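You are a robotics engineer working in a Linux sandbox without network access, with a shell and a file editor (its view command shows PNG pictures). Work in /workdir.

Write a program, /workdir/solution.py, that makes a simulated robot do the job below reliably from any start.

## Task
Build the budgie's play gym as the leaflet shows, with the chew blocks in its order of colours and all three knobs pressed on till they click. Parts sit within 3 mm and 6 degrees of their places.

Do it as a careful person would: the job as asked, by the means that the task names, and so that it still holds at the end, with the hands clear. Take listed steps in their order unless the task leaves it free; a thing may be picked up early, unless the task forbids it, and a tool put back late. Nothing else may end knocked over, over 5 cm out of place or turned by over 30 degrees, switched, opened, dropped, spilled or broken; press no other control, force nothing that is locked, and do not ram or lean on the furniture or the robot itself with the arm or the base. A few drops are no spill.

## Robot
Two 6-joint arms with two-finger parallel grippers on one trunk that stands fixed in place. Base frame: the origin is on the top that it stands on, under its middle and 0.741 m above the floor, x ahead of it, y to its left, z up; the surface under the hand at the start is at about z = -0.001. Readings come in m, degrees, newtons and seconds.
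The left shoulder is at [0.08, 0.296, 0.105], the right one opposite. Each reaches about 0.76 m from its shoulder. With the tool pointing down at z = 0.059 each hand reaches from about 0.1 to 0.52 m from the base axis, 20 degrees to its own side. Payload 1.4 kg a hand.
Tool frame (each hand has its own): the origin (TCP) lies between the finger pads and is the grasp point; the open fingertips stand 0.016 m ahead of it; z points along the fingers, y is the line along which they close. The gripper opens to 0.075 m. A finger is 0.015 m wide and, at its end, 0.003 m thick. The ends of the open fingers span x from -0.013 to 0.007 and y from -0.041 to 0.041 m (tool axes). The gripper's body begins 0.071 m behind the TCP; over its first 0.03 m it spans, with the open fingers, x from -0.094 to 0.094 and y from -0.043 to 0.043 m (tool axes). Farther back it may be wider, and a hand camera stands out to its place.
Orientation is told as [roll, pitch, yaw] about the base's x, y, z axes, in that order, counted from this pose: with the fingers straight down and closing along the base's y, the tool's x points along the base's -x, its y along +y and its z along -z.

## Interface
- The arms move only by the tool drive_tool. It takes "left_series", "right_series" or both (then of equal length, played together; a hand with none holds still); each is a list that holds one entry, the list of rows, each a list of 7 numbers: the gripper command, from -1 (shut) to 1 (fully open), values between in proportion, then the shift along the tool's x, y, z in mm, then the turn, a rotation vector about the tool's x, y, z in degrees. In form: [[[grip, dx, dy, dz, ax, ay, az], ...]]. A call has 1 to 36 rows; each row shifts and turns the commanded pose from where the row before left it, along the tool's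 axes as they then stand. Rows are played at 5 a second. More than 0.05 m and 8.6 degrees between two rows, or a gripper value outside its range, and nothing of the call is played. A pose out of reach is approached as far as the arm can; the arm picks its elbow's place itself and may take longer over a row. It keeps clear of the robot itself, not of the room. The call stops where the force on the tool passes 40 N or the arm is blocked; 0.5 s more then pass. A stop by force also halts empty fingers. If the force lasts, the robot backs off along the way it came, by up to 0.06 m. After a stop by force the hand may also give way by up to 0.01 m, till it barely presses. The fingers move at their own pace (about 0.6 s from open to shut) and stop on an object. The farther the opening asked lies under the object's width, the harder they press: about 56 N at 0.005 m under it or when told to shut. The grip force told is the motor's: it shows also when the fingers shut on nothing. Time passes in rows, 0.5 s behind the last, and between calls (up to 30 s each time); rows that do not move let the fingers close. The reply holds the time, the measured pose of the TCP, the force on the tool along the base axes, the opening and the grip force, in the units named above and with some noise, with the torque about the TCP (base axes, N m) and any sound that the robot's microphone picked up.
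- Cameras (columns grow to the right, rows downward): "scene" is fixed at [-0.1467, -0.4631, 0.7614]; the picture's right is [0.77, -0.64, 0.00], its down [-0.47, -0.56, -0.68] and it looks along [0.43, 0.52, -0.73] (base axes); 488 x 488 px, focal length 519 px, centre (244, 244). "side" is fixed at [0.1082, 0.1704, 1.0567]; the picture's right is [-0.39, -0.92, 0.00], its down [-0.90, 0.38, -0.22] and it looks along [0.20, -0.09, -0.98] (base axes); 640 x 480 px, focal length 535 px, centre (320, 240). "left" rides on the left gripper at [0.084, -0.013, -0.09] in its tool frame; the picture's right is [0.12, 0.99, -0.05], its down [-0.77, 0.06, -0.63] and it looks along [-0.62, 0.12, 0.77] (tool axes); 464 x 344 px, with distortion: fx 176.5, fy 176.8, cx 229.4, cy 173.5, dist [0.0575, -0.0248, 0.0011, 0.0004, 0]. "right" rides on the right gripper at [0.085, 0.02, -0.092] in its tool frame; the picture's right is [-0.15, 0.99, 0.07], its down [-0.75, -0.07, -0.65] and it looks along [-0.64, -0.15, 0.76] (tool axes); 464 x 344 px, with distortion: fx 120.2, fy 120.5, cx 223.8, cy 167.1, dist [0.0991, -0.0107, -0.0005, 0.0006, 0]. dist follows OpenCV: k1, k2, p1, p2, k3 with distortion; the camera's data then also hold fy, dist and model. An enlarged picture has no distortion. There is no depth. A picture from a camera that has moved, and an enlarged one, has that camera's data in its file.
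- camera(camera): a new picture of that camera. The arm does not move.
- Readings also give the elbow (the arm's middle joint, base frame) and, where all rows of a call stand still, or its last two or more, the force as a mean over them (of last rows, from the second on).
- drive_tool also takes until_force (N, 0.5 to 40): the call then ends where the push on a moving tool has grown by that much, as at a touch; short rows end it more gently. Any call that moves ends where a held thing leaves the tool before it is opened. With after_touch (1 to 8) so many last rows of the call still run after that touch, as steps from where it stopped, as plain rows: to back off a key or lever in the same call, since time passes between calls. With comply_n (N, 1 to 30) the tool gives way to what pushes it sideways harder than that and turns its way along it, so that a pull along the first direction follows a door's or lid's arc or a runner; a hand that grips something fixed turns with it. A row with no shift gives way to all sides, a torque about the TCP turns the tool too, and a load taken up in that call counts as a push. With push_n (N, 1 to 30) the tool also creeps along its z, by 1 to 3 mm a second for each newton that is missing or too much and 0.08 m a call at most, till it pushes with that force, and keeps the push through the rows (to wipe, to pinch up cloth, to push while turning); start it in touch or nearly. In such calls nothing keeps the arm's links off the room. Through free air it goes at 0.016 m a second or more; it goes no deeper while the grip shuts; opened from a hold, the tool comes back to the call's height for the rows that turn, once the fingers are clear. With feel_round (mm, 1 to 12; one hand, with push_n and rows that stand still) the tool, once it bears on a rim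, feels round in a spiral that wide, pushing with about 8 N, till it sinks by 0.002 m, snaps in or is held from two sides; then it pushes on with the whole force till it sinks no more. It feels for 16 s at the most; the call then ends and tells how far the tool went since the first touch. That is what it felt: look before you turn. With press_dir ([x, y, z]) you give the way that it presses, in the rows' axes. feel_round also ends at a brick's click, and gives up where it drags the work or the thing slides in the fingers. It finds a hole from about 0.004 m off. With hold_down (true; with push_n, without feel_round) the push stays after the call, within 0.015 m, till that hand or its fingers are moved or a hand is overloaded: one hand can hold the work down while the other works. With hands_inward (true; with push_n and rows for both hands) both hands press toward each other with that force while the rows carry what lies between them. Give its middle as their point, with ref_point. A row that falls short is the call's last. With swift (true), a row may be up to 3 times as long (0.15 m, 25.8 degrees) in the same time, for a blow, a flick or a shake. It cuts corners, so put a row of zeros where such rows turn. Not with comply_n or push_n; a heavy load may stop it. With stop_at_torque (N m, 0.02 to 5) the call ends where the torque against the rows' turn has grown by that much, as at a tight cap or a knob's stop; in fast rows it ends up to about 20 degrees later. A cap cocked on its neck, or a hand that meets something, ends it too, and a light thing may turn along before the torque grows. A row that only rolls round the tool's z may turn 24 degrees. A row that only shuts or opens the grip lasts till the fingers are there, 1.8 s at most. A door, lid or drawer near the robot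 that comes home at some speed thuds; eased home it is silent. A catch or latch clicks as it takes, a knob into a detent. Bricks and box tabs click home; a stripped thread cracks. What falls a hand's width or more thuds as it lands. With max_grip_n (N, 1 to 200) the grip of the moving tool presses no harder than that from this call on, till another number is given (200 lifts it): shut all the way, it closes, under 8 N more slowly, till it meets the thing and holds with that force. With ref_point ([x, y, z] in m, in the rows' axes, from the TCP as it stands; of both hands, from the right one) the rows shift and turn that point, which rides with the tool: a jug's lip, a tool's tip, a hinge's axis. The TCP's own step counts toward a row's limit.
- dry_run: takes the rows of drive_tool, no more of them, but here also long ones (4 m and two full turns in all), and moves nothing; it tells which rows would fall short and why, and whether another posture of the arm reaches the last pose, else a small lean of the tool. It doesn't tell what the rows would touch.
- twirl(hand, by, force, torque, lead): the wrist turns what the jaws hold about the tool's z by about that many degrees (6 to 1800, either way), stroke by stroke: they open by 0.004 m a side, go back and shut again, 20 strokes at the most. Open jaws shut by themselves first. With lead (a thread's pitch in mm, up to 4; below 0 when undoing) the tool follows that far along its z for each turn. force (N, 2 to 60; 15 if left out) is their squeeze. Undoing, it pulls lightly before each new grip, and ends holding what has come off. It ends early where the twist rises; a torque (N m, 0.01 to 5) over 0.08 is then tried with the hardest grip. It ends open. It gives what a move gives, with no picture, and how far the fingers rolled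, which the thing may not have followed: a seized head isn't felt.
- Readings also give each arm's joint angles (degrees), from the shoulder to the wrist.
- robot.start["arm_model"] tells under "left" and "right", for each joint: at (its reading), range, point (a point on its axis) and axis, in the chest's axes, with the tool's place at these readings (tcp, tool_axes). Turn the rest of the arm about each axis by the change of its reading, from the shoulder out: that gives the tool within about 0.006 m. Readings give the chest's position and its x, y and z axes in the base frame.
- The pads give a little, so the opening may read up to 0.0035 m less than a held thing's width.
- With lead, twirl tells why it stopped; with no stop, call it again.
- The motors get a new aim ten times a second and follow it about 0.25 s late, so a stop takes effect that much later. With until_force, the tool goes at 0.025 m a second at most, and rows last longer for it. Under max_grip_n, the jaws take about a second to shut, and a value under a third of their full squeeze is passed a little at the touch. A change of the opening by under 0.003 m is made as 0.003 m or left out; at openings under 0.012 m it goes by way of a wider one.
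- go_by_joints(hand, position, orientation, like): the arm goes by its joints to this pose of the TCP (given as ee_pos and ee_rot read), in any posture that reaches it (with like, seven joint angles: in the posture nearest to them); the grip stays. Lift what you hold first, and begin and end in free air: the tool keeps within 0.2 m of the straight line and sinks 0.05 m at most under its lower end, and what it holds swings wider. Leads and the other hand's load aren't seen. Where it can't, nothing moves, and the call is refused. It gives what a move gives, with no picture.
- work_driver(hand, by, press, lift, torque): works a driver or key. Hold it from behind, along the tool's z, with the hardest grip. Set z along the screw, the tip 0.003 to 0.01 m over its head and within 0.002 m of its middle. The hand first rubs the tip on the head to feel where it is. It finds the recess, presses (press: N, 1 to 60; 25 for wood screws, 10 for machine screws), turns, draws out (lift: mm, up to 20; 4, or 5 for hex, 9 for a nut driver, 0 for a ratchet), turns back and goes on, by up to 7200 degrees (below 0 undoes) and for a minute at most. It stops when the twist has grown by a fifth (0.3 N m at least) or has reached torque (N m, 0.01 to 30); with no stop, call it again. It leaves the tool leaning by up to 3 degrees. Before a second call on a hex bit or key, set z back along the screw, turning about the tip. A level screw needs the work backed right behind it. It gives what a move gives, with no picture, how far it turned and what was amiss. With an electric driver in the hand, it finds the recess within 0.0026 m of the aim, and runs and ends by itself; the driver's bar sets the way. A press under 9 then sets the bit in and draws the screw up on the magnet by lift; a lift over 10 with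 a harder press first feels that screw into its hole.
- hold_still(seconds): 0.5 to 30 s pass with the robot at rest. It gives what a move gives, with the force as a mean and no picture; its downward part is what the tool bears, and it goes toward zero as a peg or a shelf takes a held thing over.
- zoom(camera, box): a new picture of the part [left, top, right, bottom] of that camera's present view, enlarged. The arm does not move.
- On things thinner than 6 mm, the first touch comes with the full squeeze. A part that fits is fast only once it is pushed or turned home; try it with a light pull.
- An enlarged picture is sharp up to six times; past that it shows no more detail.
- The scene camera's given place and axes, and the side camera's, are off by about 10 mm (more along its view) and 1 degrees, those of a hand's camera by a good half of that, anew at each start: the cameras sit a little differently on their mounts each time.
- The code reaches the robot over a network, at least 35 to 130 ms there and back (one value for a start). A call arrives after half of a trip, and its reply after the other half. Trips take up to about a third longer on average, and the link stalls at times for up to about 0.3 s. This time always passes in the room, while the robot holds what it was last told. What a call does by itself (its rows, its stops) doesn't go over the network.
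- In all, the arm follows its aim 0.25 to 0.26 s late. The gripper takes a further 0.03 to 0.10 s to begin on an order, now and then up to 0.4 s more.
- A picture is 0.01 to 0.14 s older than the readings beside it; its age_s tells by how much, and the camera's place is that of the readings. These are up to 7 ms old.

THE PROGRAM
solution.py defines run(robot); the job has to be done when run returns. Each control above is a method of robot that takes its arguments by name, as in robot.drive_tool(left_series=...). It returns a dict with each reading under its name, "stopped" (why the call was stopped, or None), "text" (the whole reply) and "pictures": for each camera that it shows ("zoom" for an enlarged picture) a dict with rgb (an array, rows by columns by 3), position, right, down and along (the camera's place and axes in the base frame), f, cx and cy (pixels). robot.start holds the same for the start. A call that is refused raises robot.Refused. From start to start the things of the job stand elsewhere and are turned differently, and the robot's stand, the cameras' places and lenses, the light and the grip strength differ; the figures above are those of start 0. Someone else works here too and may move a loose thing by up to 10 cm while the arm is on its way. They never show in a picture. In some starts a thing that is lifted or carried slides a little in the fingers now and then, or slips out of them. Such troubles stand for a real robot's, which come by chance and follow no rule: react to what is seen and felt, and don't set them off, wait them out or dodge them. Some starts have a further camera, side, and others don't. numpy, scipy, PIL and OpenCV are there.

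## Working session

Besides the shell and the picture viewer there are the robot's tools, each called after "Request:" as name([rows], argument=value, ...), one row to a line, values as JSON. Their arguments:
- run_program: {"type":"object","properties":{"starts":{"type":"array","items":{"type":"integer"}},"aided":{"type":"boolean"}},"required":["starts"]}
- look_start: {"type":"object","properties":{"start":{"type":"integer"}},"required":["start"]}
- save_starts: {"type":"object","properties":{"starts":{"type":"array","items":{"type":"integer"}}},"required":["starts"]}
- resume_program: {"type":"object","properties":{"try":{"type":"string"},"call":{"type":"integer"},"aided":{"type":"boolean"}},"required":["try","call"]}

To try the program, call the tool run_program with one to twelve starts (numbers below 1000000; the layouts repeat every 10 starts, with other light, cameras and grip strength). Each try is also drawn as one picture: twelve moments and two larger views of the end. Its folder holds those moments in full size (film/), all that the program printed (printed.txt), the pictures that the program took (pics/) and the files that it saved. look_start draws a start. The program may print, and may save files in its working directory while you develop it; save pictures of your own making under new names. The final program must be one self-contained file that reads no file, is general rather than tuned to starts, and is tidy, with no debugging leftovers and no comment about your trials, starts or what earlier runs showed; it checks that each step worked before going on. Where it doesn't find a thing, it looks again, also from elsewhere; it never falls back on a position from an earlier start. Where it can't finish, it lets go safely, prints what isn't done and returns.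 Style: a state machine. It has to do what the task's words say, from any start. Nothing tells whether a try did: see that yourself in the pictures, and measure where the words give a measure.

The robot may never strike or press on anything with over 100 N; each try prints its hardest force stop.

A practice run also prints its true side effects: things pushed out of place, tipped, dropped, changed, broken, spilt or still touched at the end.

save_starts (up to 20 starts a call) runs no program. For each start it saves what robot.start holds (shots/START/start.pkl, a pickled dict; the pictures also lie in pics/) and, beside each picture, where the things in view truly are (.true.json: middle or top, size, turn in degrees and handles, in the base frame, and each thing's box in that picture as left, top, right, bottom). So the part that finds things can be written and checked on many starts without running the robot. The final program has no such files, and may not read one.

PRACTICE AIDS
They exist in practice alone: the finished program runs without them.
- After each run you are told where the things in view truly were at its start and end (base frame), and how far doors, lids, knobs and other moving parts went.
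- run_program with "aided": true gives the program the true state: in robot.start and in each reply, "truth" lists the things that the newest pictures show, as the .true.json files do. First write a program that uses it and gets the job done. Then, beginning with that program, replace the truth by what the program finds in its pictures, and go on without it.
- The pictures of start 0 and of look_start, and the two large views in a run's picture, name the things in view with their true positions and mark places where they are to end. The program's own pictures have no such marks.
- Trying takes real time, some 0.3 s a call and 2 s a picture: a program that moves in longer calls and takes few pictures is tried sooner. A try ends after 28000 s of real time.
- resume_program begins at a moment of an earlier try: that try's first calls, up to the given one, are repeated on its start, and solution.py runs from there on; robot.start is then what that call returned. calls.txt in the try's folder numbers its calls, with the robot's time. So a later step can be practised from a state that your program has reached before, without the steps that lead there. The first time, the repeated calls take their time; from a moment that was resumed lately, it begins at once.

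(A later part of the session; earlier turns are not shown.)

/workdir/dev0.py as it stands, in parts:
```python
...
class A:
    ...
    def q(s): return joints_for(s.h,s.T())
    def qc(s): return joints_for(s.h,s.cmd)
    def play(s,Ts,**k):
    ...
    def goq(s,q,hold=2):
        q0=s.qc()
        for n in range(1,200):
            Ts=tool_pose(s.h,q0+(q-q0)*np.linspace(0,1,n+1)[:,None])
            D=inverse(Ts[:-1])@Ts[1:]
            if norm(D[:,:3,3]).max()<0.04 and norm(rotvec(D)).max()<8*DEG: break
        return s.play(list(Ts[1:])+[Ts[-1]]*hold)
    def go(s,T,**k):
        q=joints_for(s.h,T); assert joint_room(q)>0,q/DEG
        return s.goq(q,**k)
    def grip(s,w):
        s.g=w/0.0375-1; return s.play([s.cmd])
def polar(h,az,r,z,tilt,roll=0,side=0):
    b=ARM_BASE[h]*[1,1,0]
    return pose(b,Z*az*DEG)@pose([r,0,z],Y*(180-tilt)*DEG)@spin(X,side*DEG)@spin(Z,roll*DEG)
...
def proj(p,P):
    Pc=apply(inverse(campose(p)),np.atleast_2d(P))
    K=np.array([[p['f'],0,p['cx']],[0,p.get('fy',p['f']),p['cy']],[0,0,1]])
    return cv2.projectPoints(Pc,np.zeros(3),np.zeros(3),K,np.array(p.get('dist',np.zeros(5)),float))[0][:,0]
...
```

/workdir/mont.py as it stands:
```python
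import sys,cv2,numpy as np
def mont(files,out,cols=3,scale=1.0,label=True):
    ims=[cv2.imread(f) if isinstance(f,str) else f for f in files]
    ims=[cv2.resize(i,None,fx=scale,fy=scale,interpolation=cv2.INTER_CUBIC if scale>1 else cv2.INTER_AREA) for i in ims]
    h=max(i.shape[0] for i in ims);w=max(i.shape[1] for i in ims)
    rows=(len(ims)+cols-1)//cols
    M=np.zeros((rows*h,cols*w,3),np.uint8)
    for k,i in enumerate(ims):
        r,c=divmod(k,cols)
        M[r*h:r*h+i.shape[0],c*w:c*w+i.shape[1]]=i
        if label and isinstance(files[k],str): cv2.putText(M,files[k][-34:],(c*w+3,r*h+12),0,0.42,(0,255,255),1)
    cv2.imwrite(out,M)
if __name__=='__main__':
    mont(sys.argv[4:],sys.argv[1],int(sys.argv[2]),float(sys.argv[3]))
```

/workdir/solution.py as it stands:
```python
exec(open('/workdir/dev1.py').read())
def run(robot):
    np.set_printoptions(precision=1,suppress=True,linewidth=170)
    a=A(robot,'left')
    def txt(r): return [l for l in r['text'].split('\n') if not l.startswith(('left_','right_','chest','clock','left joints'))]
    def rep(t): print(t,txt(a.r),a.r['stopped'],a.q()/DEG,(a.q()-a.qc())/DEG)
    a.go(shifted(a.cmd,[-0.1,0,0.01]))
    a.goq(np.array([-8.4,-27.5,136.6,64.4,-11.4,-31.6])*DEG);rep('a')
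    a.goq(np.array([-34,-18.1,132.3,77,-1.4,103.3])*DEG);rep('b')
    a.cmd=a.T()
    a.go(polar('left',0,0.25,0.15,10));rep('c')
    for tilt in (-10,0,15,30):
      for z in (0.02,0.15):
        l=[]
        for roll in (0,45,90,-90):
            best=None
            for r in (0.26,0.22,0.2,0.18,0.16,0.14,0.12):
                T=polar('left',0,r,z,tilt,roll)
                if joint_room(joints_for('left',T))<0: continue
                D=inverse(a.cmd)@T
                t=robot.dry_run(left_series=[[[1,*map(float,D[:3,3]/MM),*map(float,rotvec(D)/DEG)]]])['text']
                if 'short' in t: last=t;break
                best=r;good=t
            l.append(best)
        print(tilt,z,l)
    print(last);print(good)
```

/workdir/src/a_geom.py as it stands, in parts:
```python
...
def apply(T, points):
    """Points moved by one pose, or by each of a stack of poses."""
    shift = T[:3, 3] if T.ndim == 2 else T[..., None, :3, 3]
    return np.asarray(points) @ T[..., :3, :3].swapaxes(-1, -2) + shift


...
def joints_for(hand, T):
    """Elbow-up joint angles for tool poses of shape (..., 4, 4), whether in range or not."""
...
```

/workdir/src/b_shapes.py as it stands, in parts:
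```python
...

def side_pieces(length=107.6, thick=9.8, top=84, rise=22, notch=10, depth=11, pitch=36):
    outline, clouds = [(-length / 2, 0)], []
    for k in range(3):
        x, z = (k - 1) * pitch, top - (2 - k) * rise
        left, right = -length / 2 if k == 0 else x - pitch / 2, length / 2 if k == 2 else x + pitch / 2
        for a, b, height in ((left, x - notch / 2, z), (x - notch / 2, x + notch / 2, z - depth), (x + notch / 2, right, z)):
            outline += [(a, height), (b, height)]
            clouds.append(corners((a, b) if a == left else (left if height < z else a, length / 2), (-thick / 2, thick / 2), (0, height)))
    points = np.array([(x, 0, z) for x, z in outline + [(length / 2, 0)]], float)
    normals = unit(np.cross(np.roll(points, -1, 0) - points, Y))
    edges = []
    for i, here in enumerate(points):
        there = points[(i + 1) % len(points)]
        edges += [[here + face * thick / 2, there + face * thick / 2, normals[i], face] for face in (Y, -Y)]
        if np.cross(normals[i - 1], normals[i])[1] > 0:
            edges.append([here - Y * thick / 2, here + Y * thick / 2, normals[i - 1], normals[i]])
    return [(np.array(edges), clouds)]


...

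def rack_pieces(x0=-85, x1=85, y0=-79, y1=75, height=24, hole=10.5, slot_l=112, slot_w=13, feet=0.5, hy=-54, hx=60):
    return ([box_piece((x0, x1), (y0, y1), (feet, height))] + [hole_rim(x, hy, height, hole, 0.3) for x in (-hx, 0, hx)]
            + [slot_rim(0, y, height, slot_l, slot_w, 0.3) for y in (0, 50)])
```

View /workdir/v/a.png

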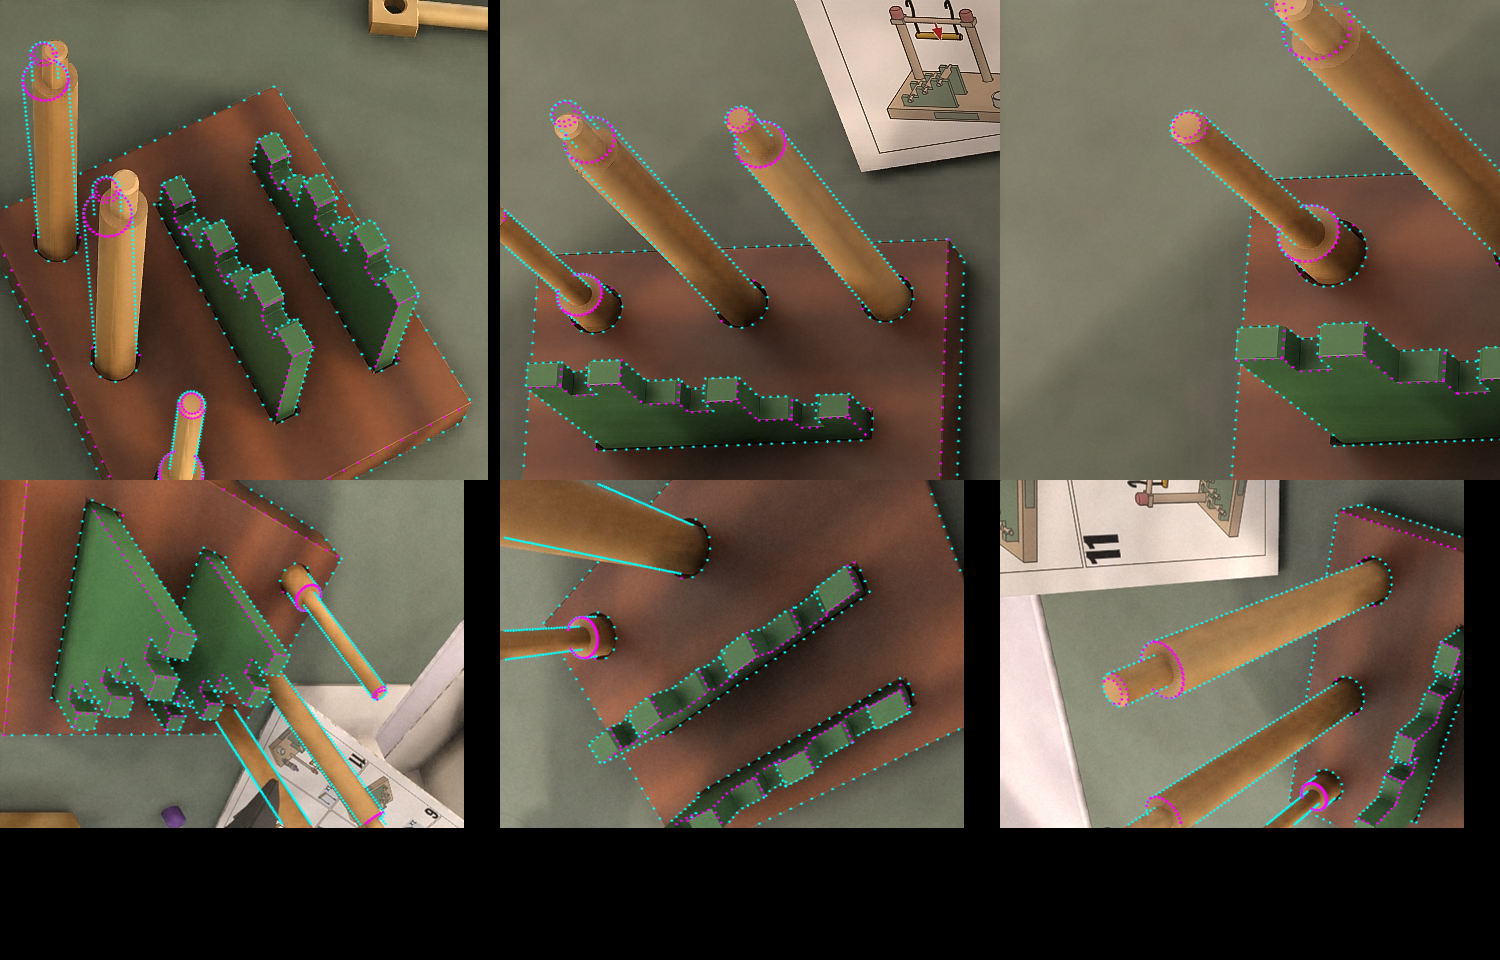

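```bash
cd /workdir && python - <<'E'
s=open('src/b_shapes.py').read()
s=s.replace("rise=22, notch=10,","rise=24, notch=9.7,").replace("x0=-85, x1=85, y0=-79, y1=75, height=24, hole=10.5, slot_l=112, slot_w=13, feet=0.5, hy=-54","x0=-84.7, x1=84.7, y0=-79.7, y1=74.7, height=24, hole=10.9, slot_l=112, slot_w=13.5, feet=0.3, hy=-55")
open('src/b_shapes.py','w').write(s)
E
cat runs/005_start3/solution.py; python - <<'E'
import pickle
o=pickle.load(open('/workdir/runs/005_start3/out.pkl','rb'))
print(type(o),len(o))
for x in (o if isinstance(o,list) else o.items()): print(str(x)[:100].replace('\n',' '))
E
```

```text
exec(open('/workdir/dev0.py').read())
def run(robot):
    L,R=A(robot,'left'),A(robot,'right')
    out={}
    L.go(shifted(L.cmd,[-0.03,0,0.03])@spin(Y,-8*DEG))
    L.go(polar('left',10,0.2,0.3,45))
    R.go(polar('right',10,0.3,0.3,45))
    side=robot.start['pictures']['side']
    for name in ('y','x','-y'):
        p=np.array([0.45,-0.2,0.36]);v=unit(side['position']-p);z=unit(np.cross(np.cross(v,[1,0.3,0]),v))
        T=pose(p);T[:3,2]=z
        if name=='y': T[:3,1]=v;T[:3,0]=np.cross(v,z)
        elif name=='-y': T[:3,1]=-v;T[:3,0]=np.cross(-v,z)
        else: T[:3,0]=-v;T[:3,1]=np.cross(z,-v)
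        R.go(T)
        for w in (0.075,0.02):
            R.grip(w)
            Tm=R.T()
            box=np.array(list(itertools.product((-.12,.12),(-.12,.12),(-.25,.04))))
            out[name,w,0]=(Tm,zoomat(robot,'side',side,apply(Tm,box)))
            box=np.array(list(itertools.product((-.06,.06),(-.06,.06),(-.08,.04))))
            out[name,w,1]=(Tm,zoomat(robot,'side',side,apply(Tm,box)))
    out['arm']=(R.T(),robot.camera(camera='scene')['pictures']['scene'])
    R.go(polar('right',-30,0.3,0.1,0))
    for w in (0.075,0.04,0.018,0):
        R.grip(w)
        p=robot.camera(camera='right')['pictures']['right']
        out['f',w,0]=(R.T(),p)
        box=np.array(list(itertools.product((-.015,.01),(-w/2-.012,w/2+.012),(-.02,.02))))
        out['f',w,1]=(R.T(),zoomat(robot,'right',p,apply(R.T(),box)))
    pickle.dump(out,open('out.pkl','wb'))
<class 'dict'> 21
(('y', 0.075, 0), (array([[-0.24448177, -0.48727975,  0.83832399,  0.4488    ],        [ 0.84151177,
(('y', 0.075, 1), (array([[-0.24448177, -0.48727975,  0.83832399,  0.4488    ],        [ 0.84151177,
(('y', 0.02, 0), (array([[-0.24347754, -0.49031767,  0.83684363,  0.4481    ],        [ 0.84354774, 
(('y', 0.02, 1), (array([[-0.24347754, -0.49031767,  0.83684363,  0.4481    ],        [ 0.84354774, 
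(('x', 0.075, 0), (array([[ 0.4928757 , -0.25302589,  0.83249711,  0.4532    ],        [-0.2961496 ,
(('x', 0.075, 1), (array([[ 0.4928757 , -0.25302589,  0.83249711,  0.4532    ],        [-0.2961496 ,
(('x', 0.02, 0), (array([[ 0.48974746, -0.2528533 ,  0.83439357,  0.4532    ],        [-0.30129465, 
(('x', 0.02, 1), (array([[ 0.48974746, -0.2528533 ,  0.83439357,  0.4532    ],        [-0.30129465, 
(('-y', 0.075, 0), (array([[ 0.2595721 ,  0.48444892,  0.83542299,  0.449     ],        [-0.84902208
(('-y', 0.075, 1), (array([[ 0.2595721 ,  0.48444892,  0.83542299,  0.449     ],        [-0.84902208
(('-y', 0.02, 0), (array([[ 0.25785599,  0.48434566,  0.8360141 ,  0.4489    ],        [-0.84870401,
(('-y', 0.02, 1), (array([[ 0.25785599,  0.48434566,  0.8360141 ,  0.4489    ],        [-0.84870401,
('arm', (array([[ 0.25785599,  0.48434566,  0.8360141 ,  0.4489    ],        [-0.84870401, -0.299977
(('f', 0.075, 0), (array([[-0.87375093,  0.48628094,  0.00949512,  0.3178    ],        [ 0.48632353,
(('f', 0.075, 1), (array([[-0.87375093,  0.48628094,  0.00949512,  0.3178    ],        [ 0.48632353,
(('f', 0.04, 0), (array([[-0.87375093,  0.48628094,  0.00949512,  0.3178    ],        [ 0.48632353, 
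(('f', 0.04, 1), (array([[-0.87375093,  0.48628094,  0.00949512,  0.3178    ],        [ 0.48632353, 
(('f', 0.018, 0), (array([[-0.87375093,  0.48628094,  0.00949512,  0.3178    ],        [ 0.48632353,
(('f', 0.018, 1), (array([[-0.87375093,  0.48628094,  0.00949512,  0.3178    ],        [ 0.48632353,
(('f', 0, 0), (array([[-0.87375093,  0.48628094,  0.00949512,  0.3178    ],        [ 0.48632353,  0.
(('f', 0, 1), (array([[-0.87375093,  0.48628094,  0.00949512,  0.3178    ],        [ 0.48632353,  0.
```

```bash
cd /workdir && cat > t10.py <<'E'
exec(open('devv.py').read())
o=pickle.load(open('/workdir/runs/005_start3/out.pkl','rb'))
g=lambda k:(255*(o[k][1]['rgb'][:,:,::-1]/255)**.6).astype(np.uint8)
mont([cv2.resize(g(k),(464,348)) for k in [('y',.02,1),('x',.02,1),('x',.075,0),('y',.075,0)]]+[g(('f',w,k)) for k in (0,1) for w in (.075,.04,.018,0)],'v/a.png',4)
E
python t10.py
```

```text
(no output)
```

View /workdir/v/a.png

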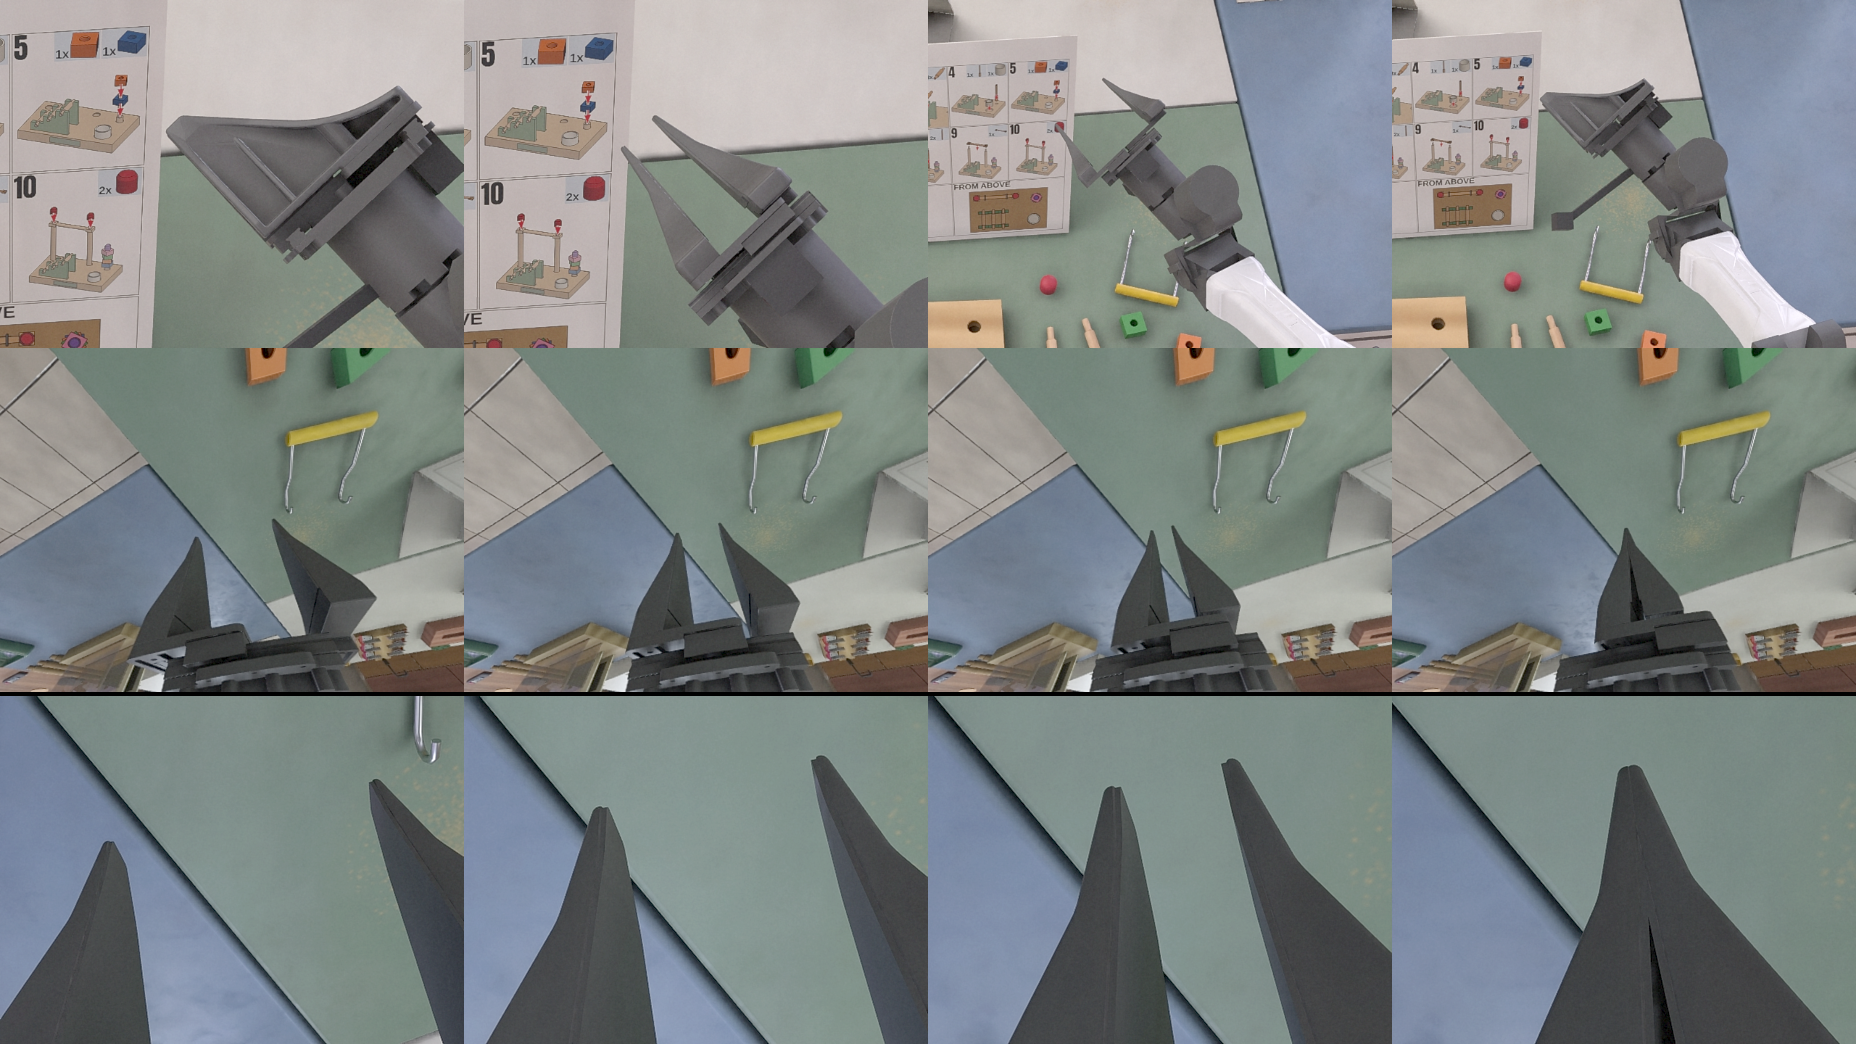

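```bash
cd /workdir && ls shots/120/pics && python mont.py v/a.png 4 0.78 shots/12?/pics/000_side.png && python mont.py v/b.png 5 0.8 shots/12?/pics/000_scene.png
```

```text
000_left.json
000_left.png
000_left.true.json
000_right.json
000_right.png
000_right.true.json
000_scene.json
000_scene.png
000_scene.true.json
000_side.json
000_side.png
000_side.true.json
```

View /workdir/v/a.png

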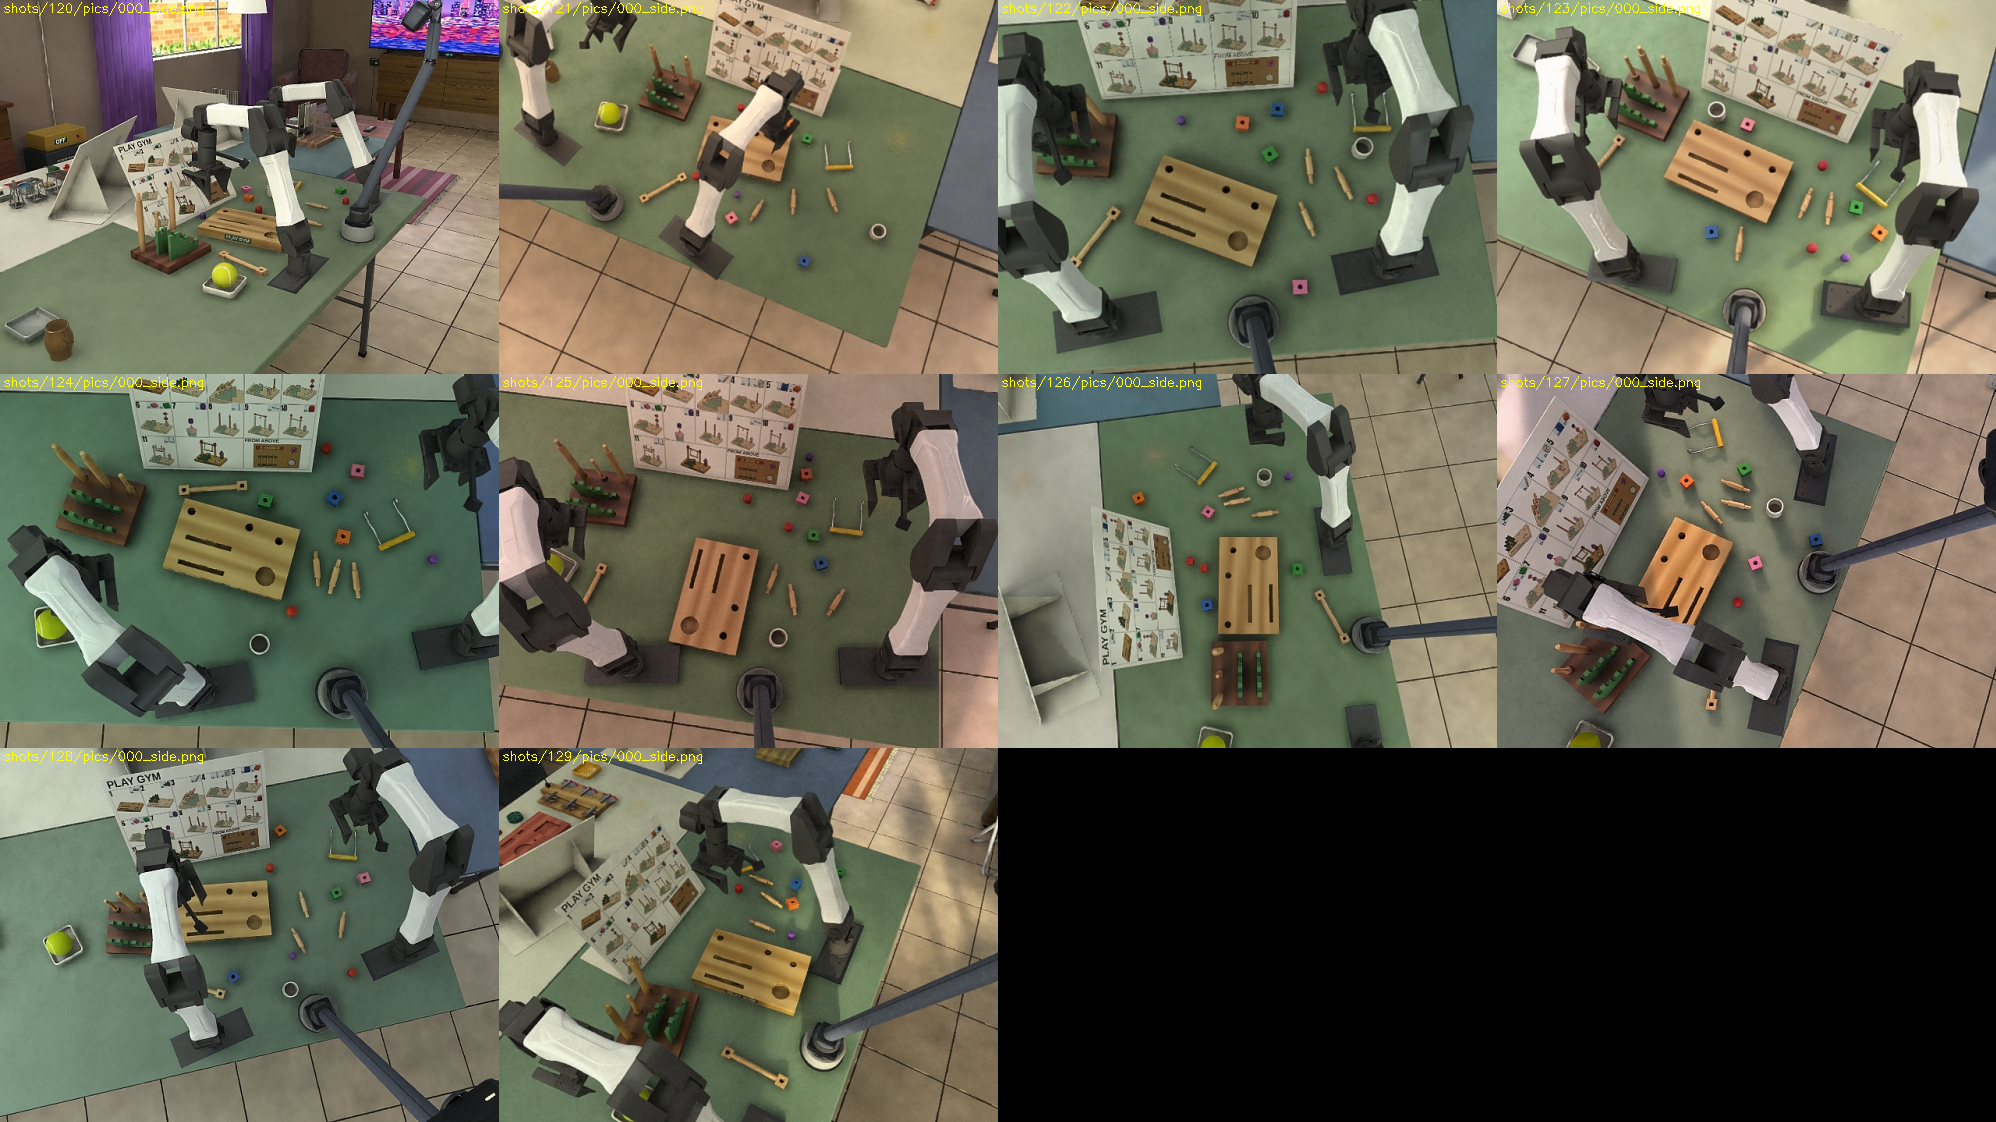

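View /workdir/v/b.png

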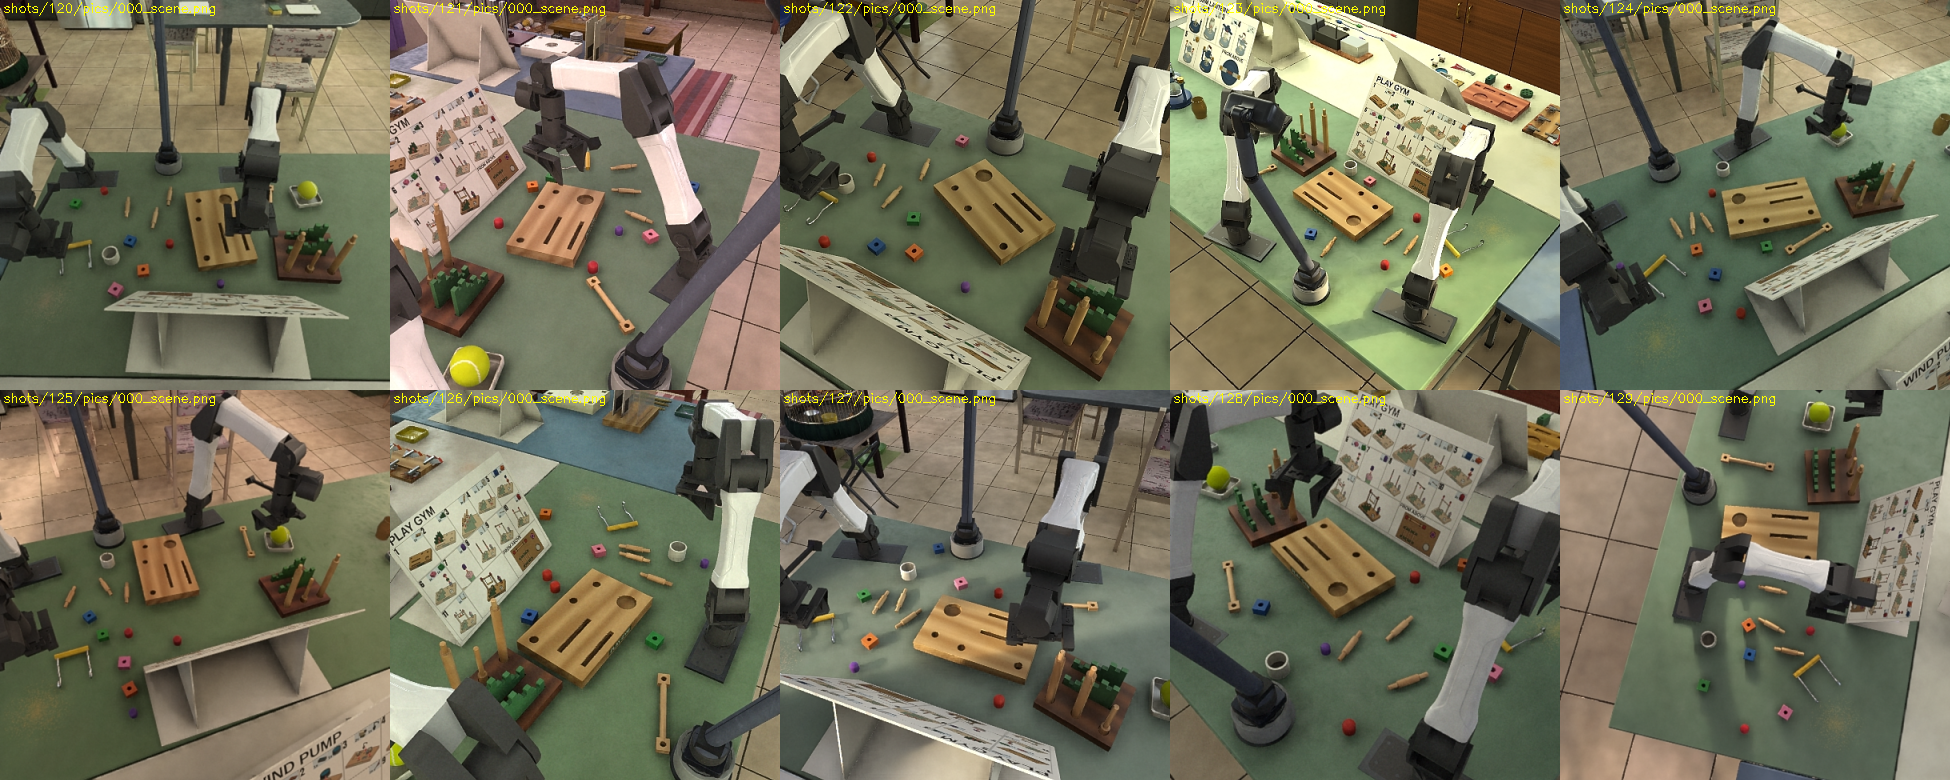

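```bash
cd /workdir && cat > solution.py <<'E'
exec(open('/workdir/dev1.py').read())
def run(robot):
    np.set_printoptions(precision=2,suppress=True,linewidth=170)
    arms={h:A(robot,h) for h in HANDS};out=[];log=[]
    def chk(a):
        if 'reach' in a.r['text']: print('REACH',a.h,[l for l in a.r['text'].split('\n') if 'reach' in l]);a.cmd=a.T()
    def shot(a,name,box=None):
        p=robot.zoom(camera=a.h,box=box or [0,0,464,344])['pictures']['zoom']
        out.append(dict(cam=a.h,name=name,zoom=p,q=a.q(),qc=a.qc(),w=a.r[a.h+'_width']))
    for h,a in arms.items():
        az=a.q()[0]/DEG
        a.go(polar(h,az,.2,max(a.T()[2,3],.17),8));chk(a)
        a.go(polar(h,az,.18,.3,40));chk(a)
    for h,a in arms.items():
        sg=1 if h=='left' else -1
        for az in (40,-10,-60):
            a.go(polar(h,az*sg,.18,.3,40));chk(a);shot(a,'far')
        for az in (-80,-30,20,70):
            a.go(polar(h,az*sg,.17,.17,3));chk(a);shot(a,'near')
        a.go(polar(h,20*sg,.17,.13,-15));chk(a)
        p=robot.camera(camera=h)['pictures'][h]
        for w in (.075,.04,.016):
            a.grip(w)
            box=np.array(list(itertools.product((-.03,.015),(-w/2-.025,w/2+.025),(-.035,.03))))
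            uv=proj(p,apply(a.T(),box));lo=np.clip(uv.min(0),0,[464,344]);hi=np.clip(uv.max(0),0,[464,344])
            shot(a,'finger',[int(v) for v in (*lo,*hi)])
        a.g=1
        a.go(polar(h,30*sg,.18,.3,40));chk(a)
    for c in ('scene','side'):
        if c in robot.start['pictures']: out.append(dict(cam=c,name='fixed',zoom=robot.camera(camera=c)['pictures'][c]))
    rng=np.random.default_rng(0);a=arms['right']
    for r,z,t in ((.2,.15,0),(.3,.1,0),(.42,.1,10),(.5,.15,40)):
        T=polar('right',-35,r,z,t,rng.uniform(-80,80));q0=joints_for('right',T)
        for k in range(6):
            qp=a.q();d=rng.choice([-1,1],6)
            a.goq(q0+d*1.5*DEG if k%3==0 else a.qc()+np.sign(a.qc()-a.q())*rng.uniform(.05,.4,6)*DEG,hold=0);chk(a)
            q1=a.q();a.play([a.cmd]);log.append((k,qp,a.qc(),q1,a.q(),a.r['right_contact_force']))
    pickle.dump((robot.start,out,log),open('out.pkl','wb'))
E
```

```text
(no output)
```

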